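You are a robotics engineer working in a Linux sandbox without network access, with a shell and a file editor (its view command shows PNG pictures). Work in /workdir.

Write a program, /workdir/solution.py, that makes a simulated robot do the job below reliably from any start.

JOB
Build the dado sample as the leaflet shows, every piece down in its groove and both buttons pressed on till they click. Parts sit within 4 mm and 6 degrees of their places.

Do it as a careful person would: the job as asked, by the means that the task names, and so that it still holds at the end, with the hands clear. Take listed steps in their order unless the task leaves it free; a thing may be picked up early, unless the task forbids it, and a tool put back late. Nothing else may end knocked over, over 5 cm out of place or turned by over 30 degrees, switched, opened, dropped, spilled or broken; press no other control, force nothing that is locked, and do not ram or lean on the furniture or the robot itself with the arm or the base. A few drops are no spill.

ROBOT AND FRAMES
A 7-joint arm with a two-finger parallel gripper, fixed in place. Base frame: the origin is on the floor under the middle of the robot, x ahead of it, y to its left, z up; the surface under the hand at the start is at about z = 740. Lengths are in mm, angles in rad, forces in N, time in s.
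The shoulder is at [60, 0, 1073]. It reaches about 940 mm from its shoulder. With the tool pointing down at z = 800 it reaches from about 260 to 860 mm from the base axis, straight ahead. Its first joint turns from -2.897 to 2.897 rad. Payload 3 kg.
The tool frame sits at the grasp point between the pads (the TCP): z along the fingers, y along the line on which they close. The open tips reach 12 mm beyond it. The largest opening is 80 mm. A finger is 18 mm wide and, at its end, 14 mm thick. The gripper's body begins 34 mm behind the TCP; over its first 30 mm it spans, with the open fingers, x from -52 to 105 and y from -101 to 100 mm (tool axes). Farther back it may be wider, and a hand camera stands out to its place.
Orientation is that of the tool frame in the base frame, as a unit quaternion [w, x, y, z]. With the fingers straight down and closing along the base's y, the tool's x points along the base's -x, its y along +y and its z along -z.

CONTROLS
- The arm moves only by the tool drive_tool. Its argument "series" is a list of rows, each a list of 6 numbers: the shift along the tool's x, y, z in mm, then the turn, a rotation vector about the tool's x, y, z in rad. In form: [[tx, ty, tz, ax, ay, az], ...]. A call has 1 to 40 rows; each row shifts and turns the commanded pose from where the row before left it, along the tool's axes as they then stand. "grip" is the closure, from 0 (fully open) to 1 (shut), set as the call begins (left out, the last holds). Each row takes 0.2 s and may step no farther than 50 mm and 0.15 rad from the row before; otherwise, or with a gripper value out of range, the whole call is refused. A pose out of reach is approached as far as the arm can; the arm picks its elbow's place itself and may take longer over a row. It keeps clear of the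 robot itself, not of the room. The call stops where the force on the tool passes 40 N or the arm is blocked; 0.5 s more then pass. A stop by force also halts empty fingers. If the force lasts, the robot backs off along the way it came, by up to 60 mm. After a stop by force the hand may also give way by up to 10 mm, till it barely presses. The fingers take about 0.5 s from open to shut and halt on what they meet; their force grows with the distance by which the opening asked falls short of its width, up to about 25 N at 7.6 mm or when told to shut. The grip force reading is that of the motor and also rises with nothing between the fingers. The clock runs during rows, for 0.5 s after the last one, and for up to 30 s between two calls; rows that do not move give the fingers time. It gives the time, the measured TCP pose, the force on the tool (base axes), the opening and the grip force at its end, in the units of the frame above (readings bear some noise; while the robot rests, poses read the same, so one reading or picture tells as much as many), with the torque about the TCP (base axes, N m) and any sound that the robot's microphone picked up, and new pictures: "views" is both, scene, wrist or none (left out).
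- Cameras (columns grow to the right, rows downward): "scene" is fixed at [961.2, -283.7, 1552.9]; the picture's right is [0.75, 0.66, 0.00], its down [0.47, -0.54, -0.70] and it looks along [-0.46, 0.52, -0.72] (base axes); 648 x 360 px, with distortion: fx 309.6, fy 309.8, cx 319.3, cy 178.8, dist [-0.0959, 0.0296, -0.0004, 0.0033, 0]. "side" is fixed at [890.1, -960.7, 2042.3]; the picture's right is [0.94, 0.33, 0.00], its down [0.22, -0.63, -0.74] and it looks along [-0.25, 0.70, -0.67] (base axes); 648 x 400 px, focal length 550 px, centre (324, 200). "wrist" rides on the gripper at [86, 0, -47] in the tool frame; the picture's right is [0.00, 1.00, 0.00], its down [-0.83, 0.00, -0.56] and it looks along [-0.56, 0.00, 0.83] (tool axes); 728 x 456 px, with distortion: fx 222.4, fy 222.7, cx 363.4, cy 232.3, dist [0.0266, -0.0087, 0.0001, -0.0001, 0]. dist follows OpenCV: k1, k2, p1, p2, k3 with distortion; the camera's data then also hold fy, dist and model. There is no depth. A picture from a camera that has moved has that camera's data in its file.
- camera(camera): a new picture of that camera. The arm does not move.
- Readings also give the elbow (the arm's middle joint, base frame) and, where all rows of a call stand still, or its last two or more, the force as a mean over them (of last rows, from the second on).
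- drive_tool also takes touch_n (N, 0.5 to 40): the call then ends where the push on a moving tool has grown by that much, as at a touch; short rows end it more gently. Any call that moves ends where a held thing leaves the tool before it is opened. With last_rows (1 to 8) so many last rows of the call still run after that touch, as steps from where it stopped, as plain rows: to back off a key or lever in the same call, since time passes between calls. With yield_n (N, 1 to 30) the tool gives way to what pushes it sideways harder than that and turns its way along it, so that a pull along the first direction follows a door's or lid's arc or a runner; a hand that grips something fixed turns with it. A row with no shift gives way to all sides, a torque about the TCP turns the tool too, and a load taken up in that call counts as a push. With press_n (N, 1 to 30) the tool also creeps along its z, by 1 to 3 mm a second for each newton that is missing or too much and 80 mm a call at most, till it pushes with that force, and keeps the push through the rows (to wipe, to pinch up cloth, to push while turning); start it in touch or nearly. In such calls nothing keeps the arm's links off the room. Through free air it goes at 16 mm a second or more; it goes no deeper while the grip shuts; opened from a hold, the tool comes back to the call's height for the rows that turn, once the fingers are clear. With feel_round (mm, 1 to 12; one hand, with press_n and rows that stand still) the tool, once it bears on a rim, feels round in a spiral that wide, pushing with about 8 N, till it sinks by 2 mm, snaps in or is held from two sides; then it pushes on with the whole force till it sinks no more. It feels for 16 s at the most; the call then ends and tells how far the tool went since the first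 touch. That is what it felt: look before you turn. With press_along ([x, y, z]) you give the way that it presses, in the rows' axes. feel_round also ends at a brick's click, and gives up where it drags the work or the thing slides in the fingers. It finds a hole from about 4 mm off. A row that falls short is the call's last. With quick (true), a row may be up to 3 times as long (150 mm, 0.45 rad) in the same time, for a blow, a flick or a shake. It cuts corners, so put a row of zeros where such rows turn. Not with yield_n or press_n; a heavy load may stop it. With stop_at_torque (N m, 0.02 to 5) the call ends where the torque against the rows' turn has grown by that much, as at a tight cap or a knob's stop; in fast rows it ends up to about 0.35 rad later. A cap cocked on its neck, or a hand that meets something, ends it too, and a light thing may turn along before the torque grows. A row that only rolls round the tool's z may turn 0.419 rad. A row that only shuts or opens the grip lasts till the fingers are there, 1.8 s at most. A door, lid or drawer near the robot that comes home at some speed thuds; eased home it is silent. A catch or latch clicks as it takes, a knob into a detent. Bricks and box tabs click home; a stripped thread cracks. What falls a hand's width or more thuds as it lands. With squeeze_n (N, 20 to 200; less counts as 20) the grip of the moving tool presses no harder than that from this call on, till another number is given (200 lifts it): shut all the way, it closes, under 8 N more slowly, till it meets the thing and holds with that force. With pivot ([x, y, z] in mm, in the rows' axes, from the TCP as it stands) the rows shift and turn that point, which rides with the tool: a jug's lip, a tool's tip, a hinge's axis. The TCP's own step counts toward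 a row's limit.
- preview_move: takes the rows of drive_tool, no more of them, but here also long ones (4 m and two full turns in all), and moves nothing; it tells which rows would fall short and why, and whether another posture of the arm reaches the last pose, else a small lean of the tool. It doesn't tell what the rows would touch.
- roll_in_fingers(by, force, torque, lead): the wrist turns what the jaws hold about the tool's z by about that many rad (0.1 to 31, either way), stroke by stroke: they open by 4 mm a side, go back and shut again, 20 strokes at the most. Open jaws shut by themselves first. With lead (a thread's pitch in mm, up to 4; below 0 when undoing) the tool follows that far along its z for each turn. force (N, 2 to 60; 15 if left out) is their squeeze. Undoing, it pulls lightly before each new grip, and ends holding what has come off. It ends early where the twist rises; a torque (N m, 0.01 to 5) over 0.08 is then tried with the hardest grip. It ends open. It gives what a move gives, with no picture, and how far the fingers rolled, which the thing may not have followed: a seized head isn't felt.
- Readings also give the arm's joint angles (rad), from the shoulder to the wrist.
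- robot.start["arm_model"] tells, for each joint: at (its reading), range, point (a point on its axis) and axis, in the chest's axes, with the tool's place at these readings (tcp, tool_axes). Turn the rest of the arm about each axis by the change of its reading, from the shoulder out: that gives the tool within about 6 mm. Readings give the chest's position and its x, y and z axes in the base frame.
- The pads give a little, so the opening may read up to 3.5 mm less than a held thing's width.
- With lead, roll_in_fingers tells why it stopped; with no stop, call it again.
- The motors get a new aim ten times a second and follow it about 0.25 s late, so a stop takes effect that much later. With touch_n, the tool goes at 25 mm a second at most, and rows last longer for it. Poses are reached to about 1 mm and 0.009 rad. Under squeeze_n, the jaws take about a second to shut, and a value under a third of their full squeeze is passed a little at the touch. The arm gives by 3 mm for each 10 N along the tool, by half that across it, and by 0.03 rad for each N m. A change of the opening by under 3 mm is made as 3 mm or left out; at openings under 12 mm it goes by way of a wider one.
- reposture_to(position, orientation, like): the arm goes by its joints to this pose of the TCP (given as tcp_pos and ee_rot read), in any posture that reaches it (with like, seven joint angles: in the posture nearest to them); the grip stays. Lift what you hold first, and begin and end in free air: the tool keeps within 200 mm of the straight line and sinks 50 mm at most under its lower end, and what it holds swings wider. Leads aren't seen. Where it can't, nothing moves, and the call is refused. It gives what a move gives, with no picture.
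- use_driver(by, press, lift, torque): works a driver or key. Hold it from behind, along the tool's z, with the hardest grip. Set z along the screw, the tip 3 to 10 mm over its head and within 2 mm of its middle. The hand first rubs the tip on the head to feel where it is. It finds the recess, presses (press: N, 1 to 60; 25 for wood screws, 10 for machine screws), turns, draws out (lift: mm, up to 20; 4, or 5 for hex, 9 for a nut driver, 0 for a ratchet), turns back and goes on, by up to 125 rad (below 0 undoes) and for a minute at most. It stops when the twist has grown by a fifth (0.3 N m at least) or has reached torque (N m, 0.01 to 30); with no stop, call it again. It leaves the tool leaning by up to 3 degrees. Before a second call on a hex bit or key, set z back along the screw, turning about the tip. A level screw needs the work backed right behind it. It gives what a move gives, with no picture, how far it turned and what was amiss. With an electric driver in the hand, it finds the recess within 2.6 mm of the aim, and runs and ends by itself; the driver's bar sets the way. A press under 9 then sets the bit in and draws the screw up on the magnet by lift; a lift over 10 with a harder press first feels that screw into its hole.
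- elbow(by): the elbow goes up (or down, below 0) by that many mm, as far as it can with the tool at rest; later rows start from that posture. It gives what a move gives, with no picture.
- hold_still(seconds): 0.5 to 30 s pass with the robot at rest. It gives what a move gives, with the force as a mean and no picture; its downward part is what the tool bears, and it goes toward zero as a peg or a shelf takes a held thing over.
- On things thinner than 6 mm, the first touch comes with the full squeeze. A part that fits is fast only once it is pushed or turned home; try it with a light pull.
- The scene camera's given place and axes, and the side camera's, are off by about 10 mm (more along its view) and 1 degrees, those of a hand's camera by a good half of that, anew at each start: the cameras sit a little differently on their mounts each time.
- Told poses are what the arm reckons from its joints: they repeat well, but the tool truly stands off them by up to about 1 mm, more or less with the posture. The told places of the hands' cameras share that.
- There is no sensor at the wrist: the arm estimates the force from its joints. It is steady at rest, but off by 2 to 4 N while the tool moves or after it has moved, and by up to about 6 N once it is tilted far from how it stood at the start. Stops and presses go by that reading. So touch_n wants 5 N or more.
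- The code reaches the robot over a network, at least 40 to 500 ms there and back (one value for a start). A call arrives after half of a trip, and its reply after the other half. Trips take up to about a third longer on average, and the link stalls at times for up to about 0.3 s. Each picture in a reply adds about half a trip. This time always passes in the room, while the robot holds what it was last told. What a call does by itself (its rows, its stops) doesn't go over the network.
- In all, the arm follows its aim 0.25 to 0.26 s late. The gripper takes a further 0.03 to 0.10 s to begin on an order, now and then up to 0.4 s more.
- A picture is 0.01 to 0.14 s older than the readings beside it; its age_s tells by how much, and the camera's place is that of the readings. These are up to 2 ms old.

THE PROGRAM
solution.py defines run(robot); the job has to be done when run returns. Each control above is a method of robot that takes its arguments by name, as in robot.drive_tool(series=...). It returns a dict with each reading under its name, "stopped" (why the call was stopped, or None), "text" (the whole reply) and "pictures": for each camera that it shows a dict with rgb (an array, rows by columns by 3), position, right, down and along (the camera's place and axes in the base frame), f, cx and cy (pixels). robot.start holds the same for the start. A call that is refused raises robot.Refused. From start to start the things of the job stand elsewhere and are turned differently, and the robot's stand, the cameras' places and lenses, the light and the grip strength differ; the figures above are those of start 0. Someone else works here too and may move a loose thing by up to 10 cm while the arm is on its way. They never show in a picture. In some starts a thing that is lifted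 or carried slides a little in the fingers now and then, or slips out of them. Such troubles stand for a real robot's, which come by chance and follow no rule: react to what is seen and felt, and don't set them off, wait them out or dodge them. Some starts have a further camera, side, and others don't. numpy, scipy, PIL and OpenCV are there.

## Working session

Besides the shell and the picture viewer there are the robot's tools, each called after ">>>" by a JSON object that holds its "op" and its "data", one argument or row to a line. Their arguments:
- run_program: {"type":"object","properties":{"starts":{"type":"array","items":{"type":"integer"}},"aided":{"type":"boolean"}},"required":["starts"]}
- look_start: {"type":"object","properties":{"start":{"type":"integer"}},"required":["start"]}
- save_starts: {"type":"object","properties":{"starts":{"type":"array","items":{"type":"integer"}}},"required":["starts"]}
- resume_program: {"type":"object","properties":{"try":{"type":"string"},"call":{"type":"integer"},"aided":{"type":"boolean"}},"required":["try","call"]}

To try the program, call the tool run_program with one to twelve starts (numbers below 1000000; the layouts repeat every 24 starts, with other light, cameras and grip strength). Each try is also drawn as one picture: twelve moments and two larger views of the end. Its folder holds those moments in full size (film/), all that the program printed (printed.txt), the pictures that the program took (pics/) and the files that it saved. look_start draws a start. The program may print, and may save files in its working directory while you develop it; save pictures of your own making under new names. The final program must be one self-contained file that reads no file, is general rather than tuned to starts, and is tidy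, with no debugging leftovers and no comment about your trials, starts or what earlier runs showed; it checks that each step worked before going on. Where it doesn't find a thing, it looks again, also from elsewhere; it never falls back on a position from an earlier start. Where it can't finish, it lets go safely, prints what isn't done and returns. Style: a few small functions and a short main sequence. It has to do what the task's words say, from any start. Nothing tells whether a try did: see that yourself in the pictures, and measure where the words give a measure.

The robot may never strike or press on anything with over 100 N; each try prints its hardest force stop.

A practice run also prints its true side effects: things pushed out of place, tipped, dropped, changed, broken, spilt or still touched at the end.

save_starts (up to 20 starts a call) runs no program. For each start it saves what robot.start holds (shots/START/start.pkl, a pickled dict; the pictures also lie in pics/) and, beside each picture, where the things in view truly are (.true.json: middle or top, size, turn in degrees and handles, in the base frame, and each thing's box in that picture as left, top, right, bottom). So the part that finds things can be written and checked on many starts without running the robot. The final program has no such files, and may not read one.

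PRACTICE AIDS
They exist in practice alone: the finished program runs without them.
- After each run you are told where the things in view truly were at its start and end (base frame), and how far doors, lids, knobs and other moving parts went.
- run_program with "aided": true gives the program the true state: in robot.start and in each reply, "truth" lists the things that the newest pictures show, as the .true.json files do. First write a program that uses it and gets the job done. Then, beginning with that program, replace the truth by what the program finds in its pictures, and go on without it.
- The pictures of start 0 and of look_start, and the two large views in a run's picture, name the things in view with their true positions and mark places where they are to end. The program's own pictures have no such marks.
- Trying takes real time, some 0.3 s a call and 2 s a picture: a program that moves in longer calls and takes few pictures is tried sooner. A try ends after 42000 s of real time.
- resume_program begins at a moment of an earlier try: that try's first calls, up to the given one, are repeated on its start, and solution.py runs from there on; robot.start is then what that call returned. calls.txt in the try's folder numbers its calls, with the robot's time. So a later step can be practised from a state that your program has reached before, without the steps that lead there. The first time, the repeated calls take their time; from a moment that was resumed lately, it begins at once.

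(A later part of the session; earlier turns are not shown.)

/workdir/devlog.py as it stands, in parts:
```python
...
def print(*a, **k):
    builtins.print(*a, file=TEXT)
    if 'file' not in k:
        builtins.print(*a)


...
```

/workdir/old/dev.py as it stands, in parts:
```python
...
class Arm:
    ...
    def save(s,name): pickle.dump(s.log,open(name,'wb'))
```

>>> {"op": "run_program", "data": {
  "starts": [91,92,93,94,95,96,97,98,99,100,101,102]
}}

```text
start 91: the program ran to its end; ended at 1704 s after 1014 calls; force stops 0; side effects: none; picture: runs/047_start91/film.png
truly, at the start (base frame, mm): beadboard middle [251.0, 484.0, 813.0], turned -45.0 degrees; beadboard middle [293.0, 527.0, 813.0], turned -45.0 degrees; beadboard middle [336.0, 569.0, 813.0], turned -45.0 degrees; beadboard middle [378.0, 612.0, 813.0], turned -45.0 degrees; fluted post middle [166.0, 607.0, 841.0], turned 75.0 degrees; plinth block middle [138.0, 525.0, 783.0], turned -21.0 degrees; beadboard middle [626.0, 110.0, 813.0], turned -45.0 degrees; beadboard middle [668.0, 152.0, 813.0], turned -45.0 degrees; beadboard middle [711.0, 194.0, 813.0], turned -45.0 degrees; beadboard middle [753.0, 237.0, 813.0], turned -45.0 degrees; fluted post middle [636.0, 202.0, 841.0], turned -107.0 degrees; plinth block middle [773.0, 368.0, 771.0], turned 59.0 degrees; skirting board middle [515.0, 373.0, 776.0], turned -45.0 degrees; shoe moulding middle [484.0, 342.0, 761.0], turned -45.0 degrees; grooved top rail middle [450.0, 308.0, 766.0], turned -45.0 degrees; chair rail middle [503.0, 133.0, 760.0], turned -38.0 degrees
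truly, at the end (base frame, mm): beadboard middle [541.0, 478.0, 831.0], turned -45.0 degrees; beadboard middle [515.0, 503.0, 831.0], turned -45.0 degrees; beadboard middle [670.0, 349.0, 831.0], turned -45.0 degrees; beadboard middle [490.0, 528.0, 831.0], turned -45.0 degrees; fluted post middle [470.0, 549.0, 849.0], turned -45.0 degrees; plinth block middle [671.0, 309.0, 803.0], turned -45.0 degrees; beadboard middle [617.0, 402.0, 831.0], turned -45.0 degrees; beadboard middle [591.0, 427.0, 831.0], turned -45.0 degrees; beadboard middle [643.0, 375.0, 831.0], turned -45.0 degrees; beadboard middle [566.0, 453.0, 831.0], turned -45.0 degrees; fluted post middle [690.0, 328.0, 849.0], turned -45.0 degrees; plinth block middle [450.0, 530.0, 803.0], turned 135.0 degrees; skirting board middle [569.0, 427.0, 796.0], turned -45.0 degrees; shoe moulding middle [556.0, 415.0, 786.0], turned -45.0 degrees; grooved top rail middle [580.0, 438.0, 896.0], turned -45.0 degrees; chair rail middle [576.0, 436.0, 919.0], turned -45.0 degrees
The sample is built and both buttons have clicked.

start 92: the program ran to its end; ended at 1490 s after 920 calls; force stops 0; side effects: none; picture: runs/047_start92/film.png
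truly, at the start (base frame, mm): beadboard middle [145.0, 520.0, 813.0], turned -45.0 degrees; beadboard middle [187.0, 562.0, 813.0], turned -45.0 degrees; beadboard middle [230.0, 605.0, 813.0], turned -45.0 degrees; beadboard middle [272.0, 647.0, 813.0], turned -45.0 degrees; fluted post middle [52.0, 581.0, 841.0], turned -45.0 degrees; plinth block middle [199.0, 456.0, 783.0], turned -26.0 degrees; beadboard middle [520.0, 145.0, 813.0], turned -45.0 degrees; beadboard middle [562.0, 187.0, 813.0], turned -45.0 degrees; beadboard middle [605.0, 230.0, 813.0], turned -45.0 degrees; beadboard middle [647.0, 272.0, 813.0], turned -45.0 degrees; fluted post middle [647.0, 455.0, 829.0], turned 98.0 degrees; plinth block middle [553.0, 64.0, 783.0], turned -4.0 degrees; skirting board middle [409.0, 409.0, 776.0], turned -45.0 degrees; shoe moulding middle [378.0, 378.0, 761.0], turned -45.0 degrees; grooved top rail middle [344.0, 344.0, 766.0], turned -45.0 degrees; chair rail middle [319.0, 266.0, 761.0], turned 131.0 degrees
truly, at the end (base frame, mm): beadboard middle [434.0, 513.0, 831.0], turned -45.0 degrees; beadboard middle [410.0, 538.0, 831.0], turned -45.0 degrees; beadboard middle [563.0, 385.0, 831.0], turned -45.0 degrees; beadboard middle [384.0, 564.0, 831.0], turned -45.0 degrees; fluted post middle [584.0, 364.0, 849.0], turned 135.0 degrees; plinth block middle [344.0, 565.0, 803.0], turned 135.0 degrees; beadboard middle [510.0, 438.0, 831.0], turned -45.0 degrees; beadboard middle [485.0, 463.0, 831.0], turned -45.0 degrees; beadboard middle [536.0, 412.0, 831.0], turned -44.0 degrees; beadboard middle [460.0, 488.0, 831.0], turned -45.0 degrees; fluted post middle [364.0, 584.0, 849.0], turned -45.0 degrees; plinth block middle [565.0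, 345.0, 803.0], turned -46.0 degrees; skirting board middle [463.0, 462.0, 796.0], turned -45.0 degrees; shoe moulding middle [451.0, 449.0, 786.0], turned -45.0 degrees; grooved top rail middle [473.0, 475.0, 896.0], turned -45.0 degrees; chair rail middle [470.0, 471.0, 919.0], turned -45.0 degrees
The sample is built and both buttons have clicked.

start 93: the program ran to its end; ended at 1702 s after 1096 calls; force stops 0; side effects: none; picture: runs/047_start93/film.png
truly, at the start (base frame, mm): beadboard middle [322.0, 414.0, 813.0], turned -45.0 degrees; beadboard middle [364.0, 456.0, 813.0], turned -45.0 degrees; beadboard middle [407.0, 499.0, 813.0], turned -45.0 degrees; beadboard middle [449.0, 541.0, 813.0], turned -45.0 degrees; fluted post middle [242.0, 710.0, 755.0], turned 27.0 degrees; plinth block middle [264.0, 423.0, 783.0], turned 109.0 degrees; beadboard middle [697.0, 39.0, 813.0], turned -45.0 degrees; beadboard middle [739.0, 81.0, 813.0], turned -45.0 degrees; beadboard middle [781.0, 124.0, 813.0], turned -45.0 degrees; beadboard middle [824.0, 166.0, 813.0], turned -45.0 degrees; fluted post middle [777.0, -66.0, 841.0], turned 178.0 degrees; plinth block middle [801.0, 77.0, 783.0], turned 38.0 degrees; skirting board middle [585.0, 303.0, 776.0], turned -45.0 degrees; shoe moulding middle [554.0, 272.0, 761.0], turned -45.0 degrees; grooved top rail middle [549.0, 218.0, 766.0], turned 136.0 degrees; chair rail middle [479.0, 196.0, 761.0], turned -45.0 degrees
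truly, at the end (base frame, mm): beadboard middle [611.0, 407.0, 831.0], turned -45.0 degrees; beadboard middle [586.0, 432.0, 831.0], turned -45.0 degrees; beadboard middle [712.0, 306.0, 831.0], turned -46.0 degrees; beadboard middle [561.0, 457.0, 831.0], turned -45.0 degrees; fluted post middle [540.0, 478.0, 849.0], turned -45.0 degrees; plinth block middle [521.0, 459.0, 803.0], turned 135.0 degrees; beadboard middle [687.0, 332.0, 831.0], turned -45.0 degrees; beadboard middle [662.0, 357.0, 831.0], turned -45.0 degrees; beadboard middle [740.0, 279.0, 831.0], turned -45.0 degrees; beadboard middle [637.0, 382.0, 831.0], turned -45.0 degrees; fluted post middle [761.0, 258.0, 849.0], turned -45.0 degrees; plinth block middle [742.0, 239.0, 803.0], turned 136.0 degrees; skirting board middle [640.0, 356.0, 796.0], turned -45.0 degrees; shoe moulding middle [626.0, 345.0, 786.0], turned -45.0 degrees; grooved top rail middle [650.0, 368.0, 896.0], turned -45.0 degrees; chair rail middle [647.0, 365.0, 919.0], turned -45.0 degrees
The sample is built and both buttons have clicked.

start 94: the program ran to its end; ended at 1678 s after 984 calls; force stops 0; side effects: none; picture: runs/047_start94/film.png
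truly, at the start (base frame, mm): beadboard middle [357.0, 378.0, 813.0], turned -45.0 degrees; beadboard middle [400.0, 421.0, 813.0], turned -45.0 degrees; beadboard middle [442.0, 463.0, 813.0], turned -45.0 degrees; beadboard middle [484.0, 505.0, 813.0], turned -45.0 degrees; fluted post middle [245.0, 416.0, 841.0], turned -19.0 degrees; plinth block middle [272.0, 462.0, 783.0], turned 124.0 degrees; beadboard middle [732.0, 3.0, 813.0], turned -45.0 degrees; beadboard middle [774.0, 46.0, 813.0], turned -45.0 degrees; beadboard middle [817.0, 88.0, 813.0], turned -45.0 degrees; beadboard middle [859.0, 131.0, 813.0], turned -45.0 degrees; fluted post middle [808.0, 327.0, 829.0], turned -62.0 degrees; plinth block middle [883.0, -118.0, 771.0], turned 166.0 degrees; skirting board middle [621.0, 267.0, 776.0], turned -45.0 degrees; shoe moulding middle [590.0, 236.0, 761.0], turned -45.0 degrees; grooved top rail middle [556.0, 202.0, 766.0], turned -45.0 degrees; chair rail middle [514.0, 160.0, 761.0], turned -45.0 degrees
truly, at the end (base frame, mm): beadboard middle [647.0, 371.0, 831.0], turned -45.0 degrees; beadboard middle [622.0, 397.0, 831.0], turned -45.0 degrees; beadboard middle [775.0, 243.0, 831.0], turned -45.0 degrees; beadboard middle [597.0, 422.0, 831.0], turned -45.0 degrees; fluted post middle [796.0, 222.0, 849.0], turned -45.0 degrees; plinth block middle [557.0, 423.0, 803.0], turned -45.0 degrees; beadboard middle [722.0, 296.0, 831.0], turned -45.0 degrees; beadboard middle [697.0, 321.0, 831.0], turned -45.0 degrees; beadboard middle [748.0, 270.0, 831.0], turned -46.0 degrees; beadboard middle [672.0, 346.0, 831.0], turned -45.0 degrees; fluted post middle [576.0, 443.0, 849.0], turned 135.0 degrees; plinth block middle [777.0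, 203.0, 803.0], turned 135.0 degrees; skirting board middle [674.0, 321.0, 796.0], turned -45.0 degrees; shoe moulding middle [662.0, 309.0, 786.0], turned -45.0 degrees; grooved top rail middle [685.0, 333.0, 896.0], turned 135.0 degrees; chair rail middle [683.0, 329.0, 919.0], turned -45.0 degrees
The sample is built and both buttons have clicked.

start 95: the program ran to its end; ended at 1367 s after 883 calls; force stops 0; side effects: none; picture: runs/047_start95/film.png
truly, at the start (base frame, mm): beadboard middle [286.0, 449.0, 813.0], turned -45.0 degrees; beadboard middle [329.0, 491.0, 813.0], turned -45.0 degrees; beadboard middle [371.0, 534.0, 813.0], turned -45.0 degrees; beadboard middle [414.0, 576.0, 813.0], turned -45.0 degrees; fluted post middle [285.0, 640.0, 841.0], turned -111.0 degrees; plinth block middle [257.0, 493.0, 783.0], turned -30.0 degrees; beadboard middle [661.0, 74.0, 813.0], turned -45.0 degrees; beadboard middle [704.0, 117.0, 813.0], turned -45.0 degrees; beadboard middle [746.0, 159.0, 813.0], turned -45.0 degrees; beadboard middle [788.0, 201.0, 813.0], turned -45.0 degrees; fluted post middle [854.0, 249.0, 841.0], turned 32.0 degrees; plinth block middle [730.0, 18.0, 783.0], turned -176.0 degrees; skirting board middle [550.0, 338.0, 776.0], turned -45.0 degrees; shoe moulding middle [519.0, 307.0, 761.0], turned -45.0 degrees; grooved top rail middle [485.0, 273.0, 766.0], turned -45.0 degrees; chair rail middle [443.0, 231.0, 761.0], turned -45.0 degrees
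truly, at the end (base frame, mm): beadboard middle [551.0, 467.0, 831.0], turned -45.0 degrees; beadboard middle [626.0, 392.0, 831.0], turned -45.0 degrees; beadboard middle [679.0, 339.0, 831.0], turned -46.0 degrees; beadboard middle [526.0, 493.0, 831.0], turned -45.0 degrees; fluted post middle [505.0, 513.0, 849.0], turned 135.0 degrees; plinth block middle [486.0, 494.0, 803.0], turned 135.0 degrees; beadboard middle [652.0, 366.0, 831.0], turned -45.0 degrees; beadboard middle [601.0, 417.0, 831.0], turned -45.0 degrees; beadboard middle [705.0, 313.0, 831.0], turned -45.0 degrees; beadboard middle [576.0, 442.0, 831.0], turned -45.0 degrees; fluted post middle [726.0, 293.0, 849.0], turned -44.0 degrees; plinth block middle [706.0, 273.0, 803.0], turned 134.0 degrees; skirting board middle [604.0, 391.0, 796.0], turned -45.0 degrees; shoe moulding middle [592.0, 379.0, 786.0], turned -45.0 degrees; grooved top rail middle [615.0, 403.0, 896.0], turned -45.0 degrees; chair rail middle [612.0, 400.0, 919.0], turned -45.0 degrees
The sample is built and both buttons have clicked.

start 96: the program ran to its end; ended at 1493 s after 914 calls; force stops 0; side effects: none; picture: runs/047_start96/film.png
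truly, at the start (base frame, mm): beadboard middle [251.0, 414.0, 813.0], turned -45.0 degrees; beadboard middle [293.0, 456.0, 813.0], turned -45.0 degrees; beadboard middle [336.0, 499.0, 813.0], turned -45.0 degrees; beadboard middle [378.0, 541.0, 813.0], turned -45.0 degrees; fluted post middle [381.0, 647.0, 841.0], turned 50.0 degrees; plinth block middle [209.0, 475.0, 783.0], turned 130.0 degrees; beadboard middle [626.0, 39.0, 813.0], turned -45.0 degrees; beadboard middle [668.0, 81.0, 813.0], turned -45.0 degrees; beadboard middle [711.0, 124.0, 813.0], turned -45.0 degrees; beadboard middle [753.0, 166.0, 813.0], turned -45.0 degrees; fluted post middle [792.0, 270.0, 829.0], turned 122.0 degrees; plinth block middle [845.0, 173.0, 783.0], turned 131.0 degrees; skirting board middle [515.0, 303.0, 776.0], turned -45.0 degrees; shoe moulding middle [484.0, 272.0, 761.0], turned -45.0 degrees; grooved top rail middle [450.0, 238.0, 766.0], turned -45.0 degrees; chair rail middle [408.0, 196.0, 761.0], turned -45.0 degrees
truly, at the end (base frame, mm): beadboard middle [515.0, 432.0, 831.0], turned -45.0 degrees; beadboard middle [591.0, 357.0, 831.0], turned -45.0 degrees; beadboard middle [642.0, 306.0, 831.0], turned -45.0 degrees; beadboard middle [490.0, 457.0, 831.0], turned -45.0 degrees; fluted post middle [470.0, 478.0, 849.0], turned -45.0 degrees; plinth block middle [450.0, 459.0, 803.0], turned -45.0 degrees; beadboard middle [617.0, 331.0, 831.0], turned -45.0 degrees; beadboard middle [566.0, 382.0, 831.0], turned -45.0 degrees; beadboard middle [669.0, 279.0, 831.0], turned -45.0 degrees; beadboard middle [541.0, 407.0, 831.0], turned -45.0 degrees; fluted post middle [690.0, 258.0, 849.0], turned 135.0 degrees; plinth block middle [671.0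, 238.0, 803.0], turned -45.0 degrees; skirting board middle [569.0, 356.0, 796.0], turned -45.0 degrees; shoe moulding middle [557.0, 343.0, 786.0], turned -45.0 degrees; grooved top rail middle [579.0, 368.0, 896.0], turned -45.0 degrees; chair rail middle [576.0, 364.0, 919.0], turned -45.0 degrees
The sample is built and both buttons have clicked.

start 97: the program ran to its end; ended at 1796 s after 933 calls; force stops 0; side effects: none; picture: runs/047_start97/film.png
truly, at the start (base frame, mm): beadboard middle [216.0, 449.0, 813.0], turned -45.0 degrees; beadboard middle [258.0, 491.0, 813.0], turned -45.0 degrees; beadboard middle [301.0, 534.0, 813.0], turned -45.0 degrees; beadboard middle [343.0, 576.0, 813.0], turned -45.0 degrees; fluted post middle [106.0, 544.0, 841.0], turned 35.0 degrees; plinth block middle [264.0, 421.0, 783.0], turned -151.0 degrees; beadboard middle [590.0, 74.0, 813.0], turned -45.0 degrees; beadboard middle [633.0, 117.0, 813.0], turned -45.0 degrees; beadboard middle [675.0, 159.0, 813.0], turned -45.0 degrees; beadboard middle [718.0, 201.0, 813.0], turned -45.0 degrees; fluted post middle [592.0, -12.0, 841.0], turned -70.0 degrees; plinth block middle [659.0, 59.0, 783.0], turned -9.0 degrees; skirting board middle [479.0, 338.0, 776.0], turned -45.0 degrees; shoe moulding middle [448.0, 307.0, 761.0], turned -45.0 degrees; grooved top rail middle [414.0, 273.0, 766.0], turned -45.0 degrees; chair rail middle [216.0, 312.0, 749.0], turned 136.0 degrees
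truly, at the end (base frame, mm): beadboard middle [506.0, 442.0, 831.0], turned -45.0 degrees; beadboard middle [481.0, 467.0, 831.0], turned -45.0 degrees; beadboard middle [607.0, 341.0, 831.0], turned -45.0 degrees; beadboard middle [455.0, 493.0, 831.0], turned -45.0 degrees; fluted post middle [434.0, 513.0, 849.0], turned -45.0 degrees; plinth block middle [415.0, 494.0, 803.0], turned 135.0 degrees; beadboard middle [581.0, 366.0, 831.0], turned -45.0 degrees; beadboard middle [556.0, 392.0, 831.0], turned -45.0 degrees; beadboard middle [634.0, 314.0, 831.0], turned -45.0 degrees; beadboard middle [531.0, 417.0, 831.0], turned -45.0 degrees; fluted post middle [655.0, 293.0, 849.0], turned 135.0 degrees; plinth block middle [636.0, 273.0, 803.0], turned -45.0 degrees; skirting board middle [534.0, 391.0, 796.0], turned -45.0 degrees; shoe moulding middle [522.0, 379.0, 786.0], turned -45.0 degrees; grooved top rail middle [544.0, 404.0, 896.0], turned 135.0 degrees; chair rail middle [541.0, 399.0, 919.0], turned -45.0 degrees
The sample is built and both buttons have clicked.

start 98: the program ran to its end; ended at 1568 s after 881 calls; force stops 0; side effects: none; picture: runs/047_start98/film.png
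truly, at the start (base frame, mm): beadboard middle [216.0, 449.0, 813.0], turned -45.0 degrees; beadboard middle [258.0, 491.0, 813.0], turned -45.0 degrees; beadboard middle [301.0, 534.0, 813.0], turned -45.0 degrees; beadboard middle [343.0, 576.0, 813.0], turned -45.0 degrees; fluted post middle [291.0, 727.0, 841.0], turned 168.0 degrees; plinth block middle [150.0, 519.0, 783.0], turned -43.0 degrees; beadboard middle [590.0, 74.0, 813.0], turned -45.0 degrees; beadboard middle [633.0, 117.0, 813.0], turned -45.0 degrees; beadboard middle [675.0, 159.0, 813.0], turned -45.0 degrees; beadboard middle [718.0, 202.0, 813.0], turned -45.0 degrees; fluted post middle [871.0, 133.0, 841.0], turned -128.0 degrees; plinth block middle [655.0, -47.0, 783.0], turned 105.0 degrees; skirting board middle [479.0, 338.0, 776.0], turned -45.0 degrees; shoe moulding middle [448.0, 307.0, 761.0], turned -45.0 degrees; grooved top rail middle [414.0, 273.0, 766.0], turned -45.0 degrees; chair rail middle [373.0, 231.0, 761.0], turned -45.0 degrees
truly, at the end (base frame, mm): beadboard middle [505.0, 442.0, 831.0], turned -45.0 degrees; beadboard middle [480.0, 467.0, 831.0], turned -45.0 degrees; beadboard middle [606.0, 341.0, 831.0], turned -45.0 degrees; beadboard middle [455.0, 493.0, 831.0], turned -45.0 degrees; fluted post middle [434.0, 513.0, 849.0], turned 135.0 degrees; plinth block middle [415.0, 494.0, 803.0], turned 135.0 degrees; beadboard middle [581.0, 367.0, 831.0], turned -45.0 degrees; beadboard middle [556.0, 392.0, 831.0], turned -45.0 degrees; beadboard middle [633.0, 314.0, 831.0], turned -45.0 degrees; beadboard middle [530.0, 417.0, 831.0], turned -45.0 degrees; fluted post middle [655.0, 293.0, 849.0], turned 135.0 degrees; plinth block middle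 [635.0, 274.0, 803.0], turned 135.0 degrees; skirting board middle [534.0, 391.0, 796.0], turned -45.0 degrees; shoe moulding middle [522.0, 379.0, 786.0], turned -45.0 degrees; grooved top rail middle [544.0, 404.0, 896.0], turned -45.0 degrees; chair rail middle [541.0, 400.0, 919.0], turned -45.0 degrees
The sample is built and both buttons have clicked.

start 99: the program ran to its end; ended at 1900 s after 1103 calls; force stops 0; side effects: none; picture: runs/047_start99/film.png
truly, at the start (base frame, mm): beadboard middle [216.0, 449.0, 813.0], turned -45.0 degrees; beadboard middle [258.0, 491.0, 813.0], turned -45.0 degrees; beadboard middle [301.0, 534.0, 813.0], turned -45.0 degrees; beadboard middle [343.0, 576.0, 813.0], turned -45.0 degrees; fluted post middle [151.0, 504.0, 841.0], turned 94.0 degrees; plinth block middle [402.0, 624.0, 783.0], turned -144.0 degrees; beadboard middle [590.0, 74.0, 813.0], turned -45.0 degrees; beadboard middle [633.0, 117.0, 813.0], turned -45.0 degrees; beadboard middle [675.0, 159.0, 813.0], turned -45.0 degrees; beadboard middle [718.0, 202.0, 813.0], turned -45.0 degrees; fluted post middle [791.0, 200.0, 841.0], turned 27.0 degrees; plinth block middle [584.0, 173.0, 783.0], turned 33.0 degrees; skirting board middle [479.0, 338.0, 776.0], turned -45.0 degrees; shoe moulding middle [448.0, 307.0, 761.0], turned -45.0 degrees; grooved top rail middle [414.0, 273.0, 766.0], turned -45.0 degrees; chair rail middle [373.0, 231.0, 761.0], turned -45.0 degrees
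truly, at the end (base frame, mm): beadboard middle [581.0, 366.0, 831.0], turned -45.0 degrees; beadboard middle [481.0, 467.0, 831.0], turned -45.0 degrees; beadboard middle [607.0, 340.0, 831.0], turned -44.0 degrees; beadboard middle [455.0, 492.0, 831.0], turned -45.0 degrees; fluted post middle [434.0, 513.0, 849.0], turned -45.0 degrees; plinth block middle [415.0, 494.0, 803.0], turned 135.0 degrees; beadboard middle [556.0, 391.0, 831.0], turned -45.0 degrees; beadboard middle [506.0, 442.0, 831.0], turned -45.0 degrees; beadboard middle [634.0, 314.0, 831.0], turned -45.0 degrees; beadboard middle [531.0, 417.0, 831.0], turned -45.0 degrees; fluted post middle [655.0, 293.0, 849.0], turned 135.0 degrees; plinth block middle [636.0, 274.0, 803.0], turned -45.0 degrees; skirting board middle [534.0, 391.0, 796.0], turned -45.0 degrees; shoe moulding middle [522.0, 379.0, 786.0], turned -45.0 degrees; grooved top rail middle [544.0, 403.0, 896.0], turned -45.0 degrees; chair rail middle [542.0, 399.0, 919.0], turned -45.0 degrees
Trying again: the beadboard doesn't come up
Trying again: the beadboard doesn't come up
The sample is built and both buttons have clicked.

start 100: the program ran to its end; ended at 1818 s after 1210 calls; force stops 1, the hardest at 63 N; side effects: none; picture: runs/047_start100/film.png
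truly, at the start (base frame, mm): beadboard middle [357.0, 449.0, 813.0], turned -45.0 degrees; beadboard middle [400.0, 491.0, 813.0], turned -45.0 degrees; beadboard middle [442.0, 534.0, 813.0], turned -45.0 degrees; beadboard middle [484.0, 576.0, 813.0], turned -45.0 degrees; fluted post middle [250.0, 737.0, 758.0], turned -47.0 degrees; plinth block middle [310.0, 507.0, 783.0], turned 56.0 degrees; beadboard middle [732.0, 74.0, 813.0], turned -45.0 degrees; beadboard middle [774.0, 117.0, 813.0], turned -45.0 degrees; beadboard middle [817.0, 159.0, 813.0], turned -45.0 degrees; beadboard middle [859.0, 202.0, 813.0], turned -45.0 degrees; fluted post middle [753.0, 207.0, 841.0], turned 82.0 degrees; plinth block middle [725.0, 144.0, 783.0], turned 13.0 degrees; skirting board middle [621.0, 338.0, 776.0], turned -45.0 degrees; shoe moulding middle [590.0, 307.0, 761.0], turned -45.0 degrees; grooved top rail middle [556.0, 273.0, 766.0], turned -45.0 degrees; chair rail middle [514.0, 231.0, 761.0], turned -45.0 degrees
truly, at the end (base frame, mm): beadboard middle [648.0, 442.0, 831.0], turned -45.0 degrees; beadboard middle [622.0, 467.0, 831.0], turned -45.0 degrees; beadboard middle [749.0, 340.0, 831.0], turned -45.0 degrees; beadboard middle [597.0, 492.0, 831.0], turned -44.0 degrees; fluted post middle [796.0, 293.0, 849.0], turned -45.0 degrees; plinth block middle [557.0, 494.0, 803.0], turned -45.0 degrees; beadboard middle [724.0, 365.0, 831.0], turned -45.0 degrees; beadboard middle [699.0, 390.0, 831.0], turned -44.0 degrees; beadboard middle [775.0, 314.0, 831.0], turned -45.0 degrees; beadboard middle [673.0, 416.0, 831.0], turned -44.0 degrees; fluted post middle [576.0, 513.0, 849.0], turned -45.0 degrees; plinth block middle [777.0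, 274.0, 803.0], turned 135.0 degrees; skirting board middle [674.0, 392.0, 796.0], turned -45.0 degrees; shoe moulding middle [662.0, 380.0, 786.0], turned -45.0 degrees; grooved top rail middle [685.0, 403.0, 896.0], turned -45.0 degrees; chair rail middle [684.0, 400.0, 919.0], turned -45.0 degrees
Trying again: the post doesn't come up
Trying again: the held thing left the tool; the commanded pose is now the measured one
Trying again: the fingers have missed the chair rail
Trying again: stopped in row 7: the held thing left the tool; the commanded pose is now the measured one
The sample is built and both buttons have clicked.

start 101: the program ran to its end; ended at 2060 s after 1159 calls; force stops 0; side effects: none; picture: runs/047_start101/film.png
truly, at the start (base frame, mm): beadboard middle [322.0, 484.0, 813.0], turned -45.0 degrees; beadboard middle [364.0, 527.0, 813.0], turned -45.0 degrees; beadboard middle [407.0, 569.0, 813.0], turned -45.0 degrees; beadboard middle [449.0, 612.0, 813.0], turned -45.0 degrees; fluted post middle [380.0, 619.0, 841.0], turned -38.0 degrees; plinth block middle [195.0, 628.0, 771.0], turned 73.0 degrees; beadboard middle [697.0, 110.0, 813.0], turned -45.0 degrees; beadboard middle [739.0, 152.0, 813.0], turned -45.0 degrees; beadboard middle [781.0, 194.0, 813.0], turned -45.0 degrees; beadboard middle [824.0, 237.0, 813.0], turned -45.0 degrees; fluted post middle [897.0, 90.0, 841.0], turned -146.0 degrees; plinth block middle [609.0, 54.0, 771.0], turned 8.0 degrees; skirting board middle [585.0, 373.0, 776.0], turned -45.0 degrees; shoe moulding middle [566.0, 320.0, 761.0], turned -43.0 degrees; grooved top rail middle [520.0, 308.0, 766.0], turned -45.0 degrees; chair rail middle [479.0, 267.0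, 761.0], turned -45.0 degrees
truly, at the end (base frame, mm): beadboard middle [612.0, 478.0, 831.0], turned -45.0 degrees; beadboard middle [587.0, 503.0, 831.0], turned -45.0 degrees; beadboard middle [714.0, 376.0, 831.0], turned -45.0 degrees; beadboard middle [561.0, 528.0, 831.0], turned -45.0 degrees; fluted post middle [540.0, 549.0, 849.0], turned -45.0 degrees; plinth block middle [521.0, 530.0, 803.0], turned -45.0 degrees; beadboard middle [688.0, 402.0, 831.0], turned -45.0 degrees; beadboard middle [662.0, 427.0, 831.0], turned -45.0 degrees; beadboard middle [740.0, 350.0, 831.0], turned -45.0 degrees; beadboard middle [637.0, 453.0, 831.0], turned -45.0 degrees; fluted post middle [761.0, 328.0, 849.0], turned 134.0 degrees; plinth block middle [742.0, 309.0, 803.0], turned -45.0 degrees; skirting board middle [638.0, 427.0, 796.0], turned -45.0 degrees; shoe moulding middle [628.0, 414.0, 786.0], turned -45.0 degrees; grooved top rail middle [650.0, 439.0, 896.0], turned -45.0 degrees; chair rail middle [647.0, 436.0, 919.0], turned -45.0 degrees
Trying again: the plinth block doesn't sit in its place
Trying again: the beadboard doesn't come up
Trying again: stopped in row 4: the held thing left the tool; the commanded pose is now the measured one
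Trying again: the held thing left the tool; the commanded pose is now the measured one
The sample is built and both buttons have clicked.

start 102: the program ran to its end; ended at 2192 s after 1358 calls; force stops 0; side effects: none; picture: runs/047_start102/film.png
truly, at the start (base frame, mm): beadboard middle [251.0, 414.0, 813.0], turned -45.0 degrees; beadboard middle [294.0, 456.0, 813.0], turned -45.0 degrees; beadboard middle [336.0, 498.0, 813.0], turned -45.0 degrees; beadboard middle [378.0, 541.0, 813.0], turned -45.0 degrees; fluted post middle [81.0, 633.0, 755.0], turned -139.0 degrees; plinth block middle [184.0, 661.0, 748.0], turned -163.0 degrees; beadboard middle [626.0, 39.0, 813.0], turned -45.0 degrees; beadboard middle [668.0, 81.0, 813.0], turned -45.0 degrees; beadboard middle [711.0, 124.0, 813.0], turned -45.0 degrees; beadboard middle [753.0, 166.0, 813.0], turned -45.0 degrees; fluted post middle [690.0, -2.0, 841.0], turned 82.0 degrees; plinth block middle [528.0, 66.0, 783.0], turned -73.0 degrees; skirting board middle [515.0, 303.0, 776.0], turned -45.0 degrees; shoe moulding middle [484.0, 271.0, 761.0], turned -45.0 degrees; grooved top rail middle [421.0, 279.0, 766.0], turned 137.0 degrees; chair rail middle [323.0, 230.0, 758.0], turned 129.0 degrees
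truly, at the end (base frame, mm): beadboard middle [541.0, 407.0, 831.0], turned -45.0 degrees; beadboard middle [516.0, 432.0, 831.0], turned -45.0 degrees; beadboard middle [642.0, 305.0, 831.0], turned -46.0 degrees; beadboard middle [491.0, 457.0, 831.0], turned -45.0 degrees; fluted post middle [470.0, 478.0, 849.0], turned 135.0 degrees; plinth block middle [451.0, 458.0, 803.0], turned 136.0 degrees; beadboard middle [617.0, 331.0, 831.0], turned -45.0 degrees; beadboard middle [591.0, 356.0, 831.0], turned -45.0 degrees; beadboard middle [669.0, 278.0, 831.0], turned -45.0 degrees; beadboard middle [566.0, 382.0, 831.0], turned -45.0 degrees; fluted post middle [690.0, 258.0, 849.0], turned -45.0 degrees; plinth block middle [671.0, 238.0, 803.0], turned 135.0 degrees; skirting board middle [569.0, 355.0, 796.0], turned -45.0 degrees; shoe moulding middle [557.0, 343.0, 786.0], turned -45.0 degrees; grooved top rail middle [580.0, 368.0, 896.0], turned 135.0 degrees; chair rail middle [577.0, 364.0, 919.0], turned -45.0 degrees
Trying again: the plinth block doesn't come up
Trying again: stopped in row 1: the held thing left the tool; the commanded pose is now the measured one
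Trying again: the held thing left the tool; the commanded pose is now the measured one
Trying again: the held thing left the tool; the commanded pose is now the measured one
Trying again: the beadboard doesn't come up
Trying again: the top rail has slid too far in the fingers
The sample is built and both buttons have clicked.
```

```bash
cd /workdir; cmp final.py solution.py && echo same; ls runs | grep 047; ls runs/047_start100 runs/047_start100/film; cat runs/047_start100/printed.txt | cut -c1-200; grep -n -i -E "stop|force" runs/047_start100/calls.txt | head
```

```text
same
047_start100
047_start101
047_start102
047_start91
047_start92
047_start93
047_start94
047_start95
047_start96
047_start97
047_start98
047_start99
runs/047_start100:
calls.txt
film
film.png
pics
printed.txt
solution.py

runs/047_start100/film:
00_0s.png
01_45s.png
02_115s.png
03_169s.png
04_272s.png
05_416s.png
06_648s.png
07_852s.png
08_1064s.png
09_1246s.png
10_1534s.png
11_1818s.png
Trying again: the post doesn't come up
Trying again: the held thing left the tool; the commanded pose is now the measured one
Trying again: the fingers have missed the chair rail
Trying again: stopped in row 7: the held thing left the tool; the commanded pose is now the measured one
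The sample is built and both buttons have clicked.
```

View /workdir/runs/047_start100/film.png

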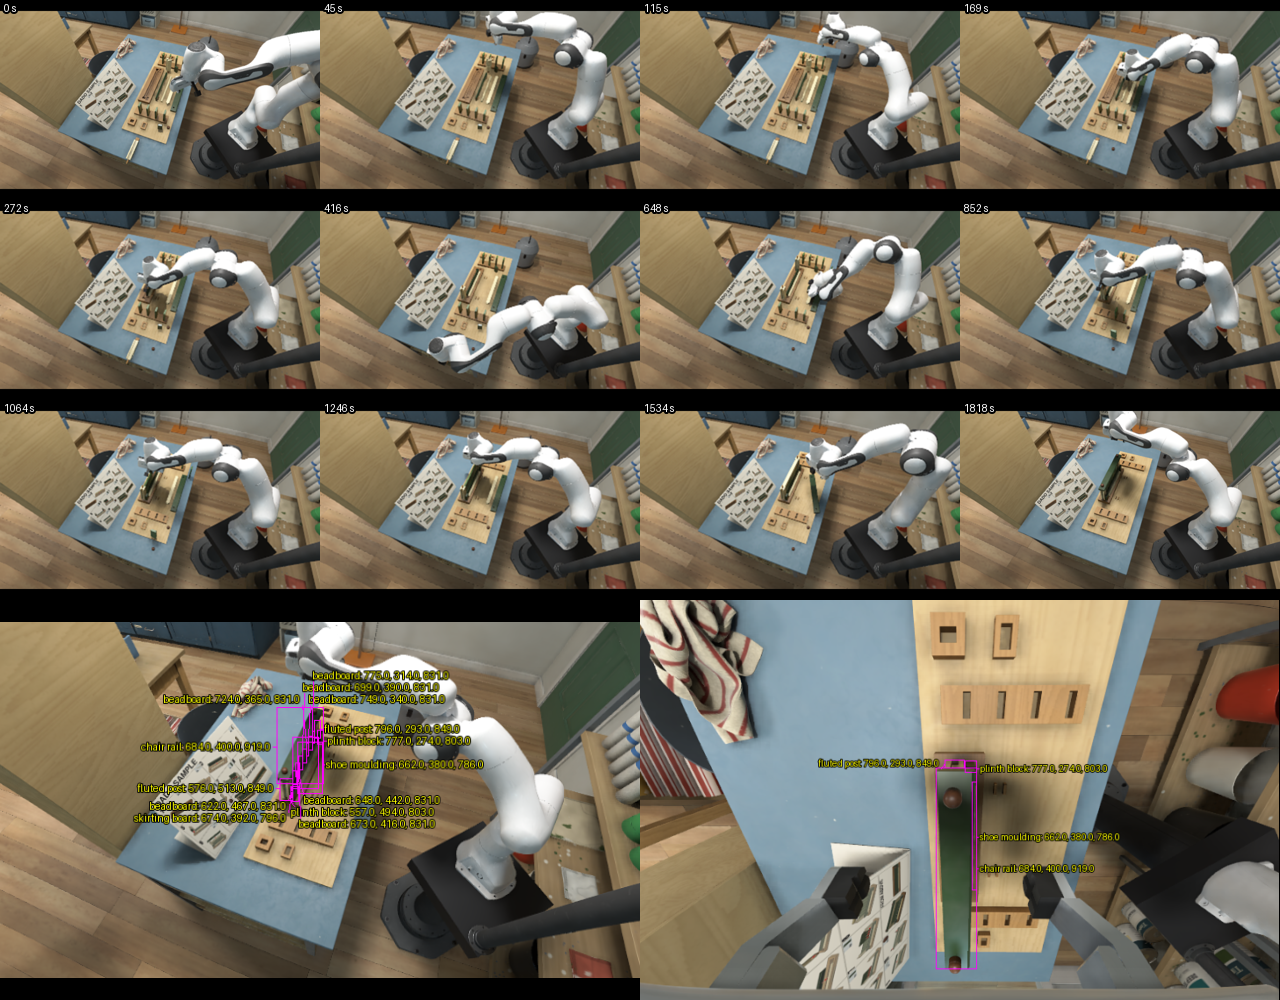

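```bash
cd /workdir && export OMP_NUM_THREADS=1; cat > t106.py <<'E'
import numpy as np
from PIL import Image,ImageDraw
# start: skirting at start (untouched, gives the kit), then end: 8 beads, 2 posts, 2 plinths, skirting, shoe, top rail, chair rail
T={91:((251,484,753,237),"541 478 515 503 670 349 490 528 617 402 591 427 643 375 566 453|470 549 690 328|671 309 450 530|569 427|556 415|580 438|576 436"),
92:((145,520,647,272),"434 513 410 538 563 385 384 564 510 438 485 463 536 412 460 488|584 364 364 584|344 565 565 345|463 462|451 449|473 475|470 471"),
93:((322,414,824,166),"611 407 586 432 712 306 561 457 687 332 662 357 740 279 637 382|540 478 761 258|521 459 742 239|640 356|626 345|650 368|647 365"),
94:((357,378,859,131),"647 371 622 397 775 243 597 422 722 296 697 321 748 270 672 346|796 222 576 443|557 423 777 203|674 321|662 309|685 333|683 329"),
95:((286,449,788,201),"551 467 626 392 679 339 526 493 652 366 601 417 705 313 576 442|505 513 726 293|486 494 706 273|604 391|592 379|615 403|612 400"),
96:((251,414,753,166),"515 432 591 357 642 306 490 457 617 331 566 382 669 279 541 407|470 478 690 258|450 459 671 238|569 356|557 343|579 368|576 364"),
97:((216,449,718,201),"506 442 481 467 607 341 455 493 581 366 556 392 634 314 531 417|434 513 655 293|415 494 636 273|534 391|522 379|544 404|541 399"),
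98:((216,449,718,202),"505 442 480 467 606 341 455 493 581 367 556 392 633 314 530 417|434 513 655 293|415 494 635 274|534 391|522 379|544 404|541 400"),
99:((216,449,718,202),"581 366 481 467 607 340 455 492 556 391 506 442 634 314 531 417|434 513 655 293|415 494 636 274|534 391|522 379|544 403|542 399"),
100:((357,449,859,202),"648 442 622 467 749 340 597 492 724 365 699 390 775 314 673 416|796 293 576 513|557 494 777 274|674 392|662 380|685 403|684 400"),
101:((322,484,824,237),"612 478 587 503 714 376 561 528 688 402 662 427 740 350 637 453|540 549 761 328|521 530 742 309|638 427|628 414|650 439|647 436"),
102:((251,414,753,166),"541 407 516 432 642 305 491 457 617 331 591 356 669 278 566 382|470 478 690 258|451 458 671 238|569 355|557 343|580 368|577 364")}
ex,ey=np.array((1,-1))/2**.5,np.array((1,1))/2**.5
homes=[[(x,0) for x in range(-126,127,36)],[(-156,0),(156,0)],[(-156,-27),(156,-27)],[(0,-16.4)],[(0,-33.4)],[(0,0)],[(0,-5)]]
for s,(k,t) in T.items():
    o=np.reshape(k,(2,2)).mean(0)+110*ey;row=[]
    for g,h in zip(t.split('|'),homes):
        p=np.array(g.split(),float).reshape(-1,2)-o;p=np.c_[p@ex,p@ey];p=p[np.argsort(p[:,0])];row.append(np.linalg.norm(p-h,axis=1).max())
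    print(s,'worst mm: beads %.1f posts %.1f plinths %.1f skirting %.1f shoe %.1f top %.1f chair %.1f'%tuple(row))
M=Image.new('RGB',(4*480,3*300))
for i,s in enumerate(T):
    im=Image.open(f'runs/047_start{s}/film.png').convert('RGB').crop((640,600,1280,1000)).resize((480,300));ImageDraw.Draw(im).text((4,4),str(s),fill='red');M.paste(im,(i%4*480,i//4*300))
M.save('v/ends.png')
E
python t106.py
```

```text
91 worst mm: beads 2.3 posts 0.7 plinths 0.6 skirting 0.9 shoe 0.4 top 0.4 chair 1.3
92 worst mm: beads 3.1 posts 0.5 plinths 0.6 skirting 0.8 shoe 1.4 top 1.4 chair 0.8
93 worst mm: beads 3.1 posts 0.5 plinths 0.6 skirting 0.8 shoe 1.4 top 0.8 chair 0.8
94 worst mm: beads 2.7 posts 0.7 plinths 0.8 skirting 0.4 shoe 0.4 top 1.1 chair 0.8
95 worst mm: beads 2.5 posts 1.1 plinths 0.6 skirting 0.8 shoe 0.9 top 0.3 chair 1.1
96 worst mm: beads 2.5 posts 0.5 plinths 0.4 skirting 0.8 shoe 1.4 top 0.8 chair 0.3
97 worst mm: beads 2.5 posts 0.5 plinths 0.4 skirting 0.8 shoe 0.9 top 1.4 chair 0.3
98 worst mm: beads 2.8 posts 0.8 plinths 1.0 skirting 1.1 shoe 1.1 top 1.1 chair 0.4
99 worst mm: beads 2.2 posts 0.8 plinths 0.6 skirting 1.1 shoe 1.1 top 0.8 chair 1.1
100 worst mm: beads 0.7 posts 0.8 plinths 0.8 skirting 0.4 shoe 0.4 top 0.8 chair 1.8
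101 worst mm: beads 2.3 posts 0.6 plinths 0.6 skirting 1.2 shoe 1.1 top 1.1 chair 1.3
102 worst mm: beads 1.8 posts 0.5 plinths 1.2 skirting 1.4 shoe 1.4 top 0.3 chair 0.8
```

View /workdir/v/ends.png

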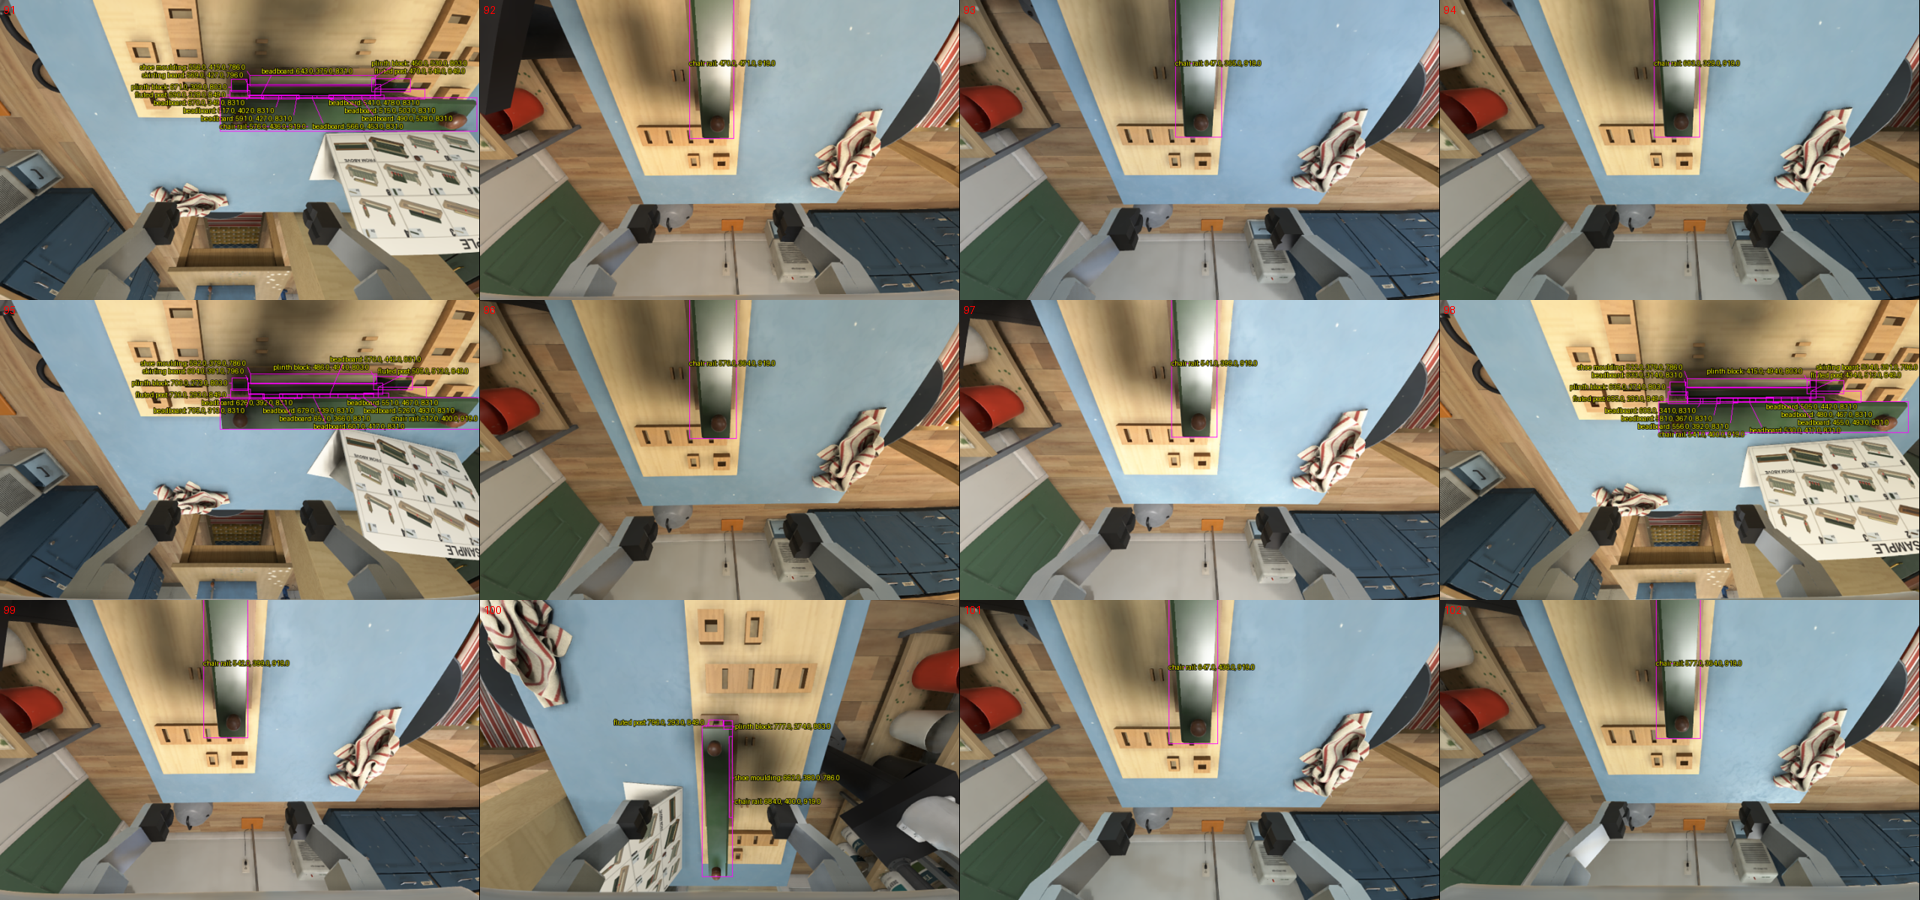

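```bash
cd /workdir && export OMP_NUM_THREADS=1; ls runs/047_start91/pics | tail -4; cat > t107.py <<'E'
import glob
from PIL import Image,ImageDraw
M=Image.new('RGB',(6*300,2*420))
for i,s in enumerate(range(91,103)):
    im=Image.open(sorted(glob.glob(f'runs/047_start{s}/film/11_*'))[0]).convert('RGB')
    if not i: print(im.size)
    w,h=im.size;im=im.crop((int(w*.39),int(h*.16),int(w*.59),int(h*.66))).resize((300,420),Image.LANCZOS);ImageDraw.Draw(im).text((4,4),str(s),fill='red');M.paste(im,(i%6*300,i//6*420))
M.save('v/ends2.png')
E
python t107.py
```

```text
994_wrist.json
994_wrist.png
999_wrist.json
999_wrist.png
(640, 400)
```

View /workdir/v/ends2.png

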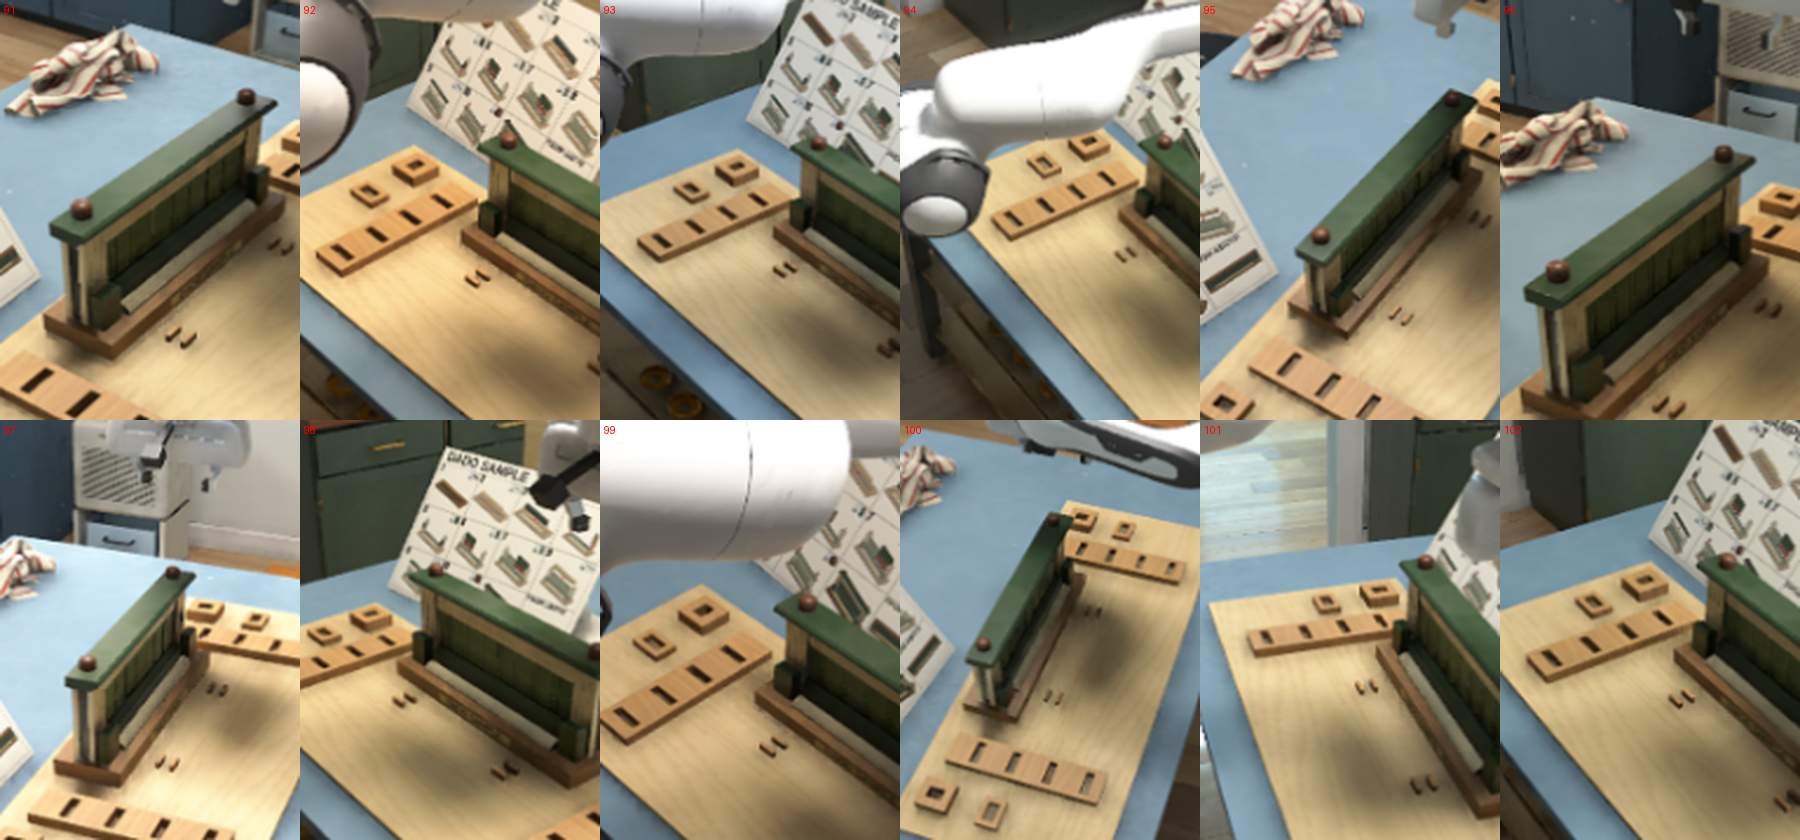

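```bash
cd /workdir; cp final.py final_v1.py; head -5 runs/047_start100/calls.txt; awk '{print $4}' runs/047_start100/calls.txt | sort | uniq -c; ls runs/047_start100/pics | grep png | sed 's/_wrist.png//' | sort -n | tr '\n' ' '; cat runs/047_start100/pics/$(ls runs/047_start100/pics | grep json | tail -1)
```

```text
1 1.1 s drive_tool
2 2.1 s drive_tool
3 4.0 s reposture_to
4 5.9 s reposture_to
5 6.9 s drive_tool
    159 camera
    740 drive_tool
    311 reposture_to
000 000_scene.png 000_side.png 007 013 019 031 040 047 055 064 070 076 085 100 115 130 134 136 150 161 166 178 185 193 200 214 221 235 242 258 263 269 274 278 285 290 295 300 312 322 337 342 352 358 363 368 375 388 401 418 433 438 443 449 462 467 475 481 486 491 496 507 520 533 544 550 557 567 573 584 591 600 606 613 618 628 642 651 656 662 671 683 690 697 706 715 726 730 739 751 758 766 780 786 795 803 816 827 832 844 849 855 867 872 874 878 888 894 899 904 910 924 929 934 941 946 951 956 960 966 971 976 983 995 999 1006 1011 1016 1022 1027 1032 1039 1053 1058 1064 1070 1075 1080 1090 1097 1102 1107 1111 1115 1121 1127 1132 1138 1148 1163 1171 1177 1182 1187 1194 1204 1233 1238 1243 1247 1260 {"position": [609.9, 324.1, 1017.7], "right": [-0.7095, 0.7047, -0.0012], "down": [0.639, 0.6441, 0.4204], "along": [0.2971, 0.2975, -0.9073], "f": 222.4, "cx": 363.4, "cy": 232.3, "fy": 222.7, "dist": [0.0266, -0.0087, 0.0001, -0.0001, 0], "model": "radial", "age_s": 0.14}
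```

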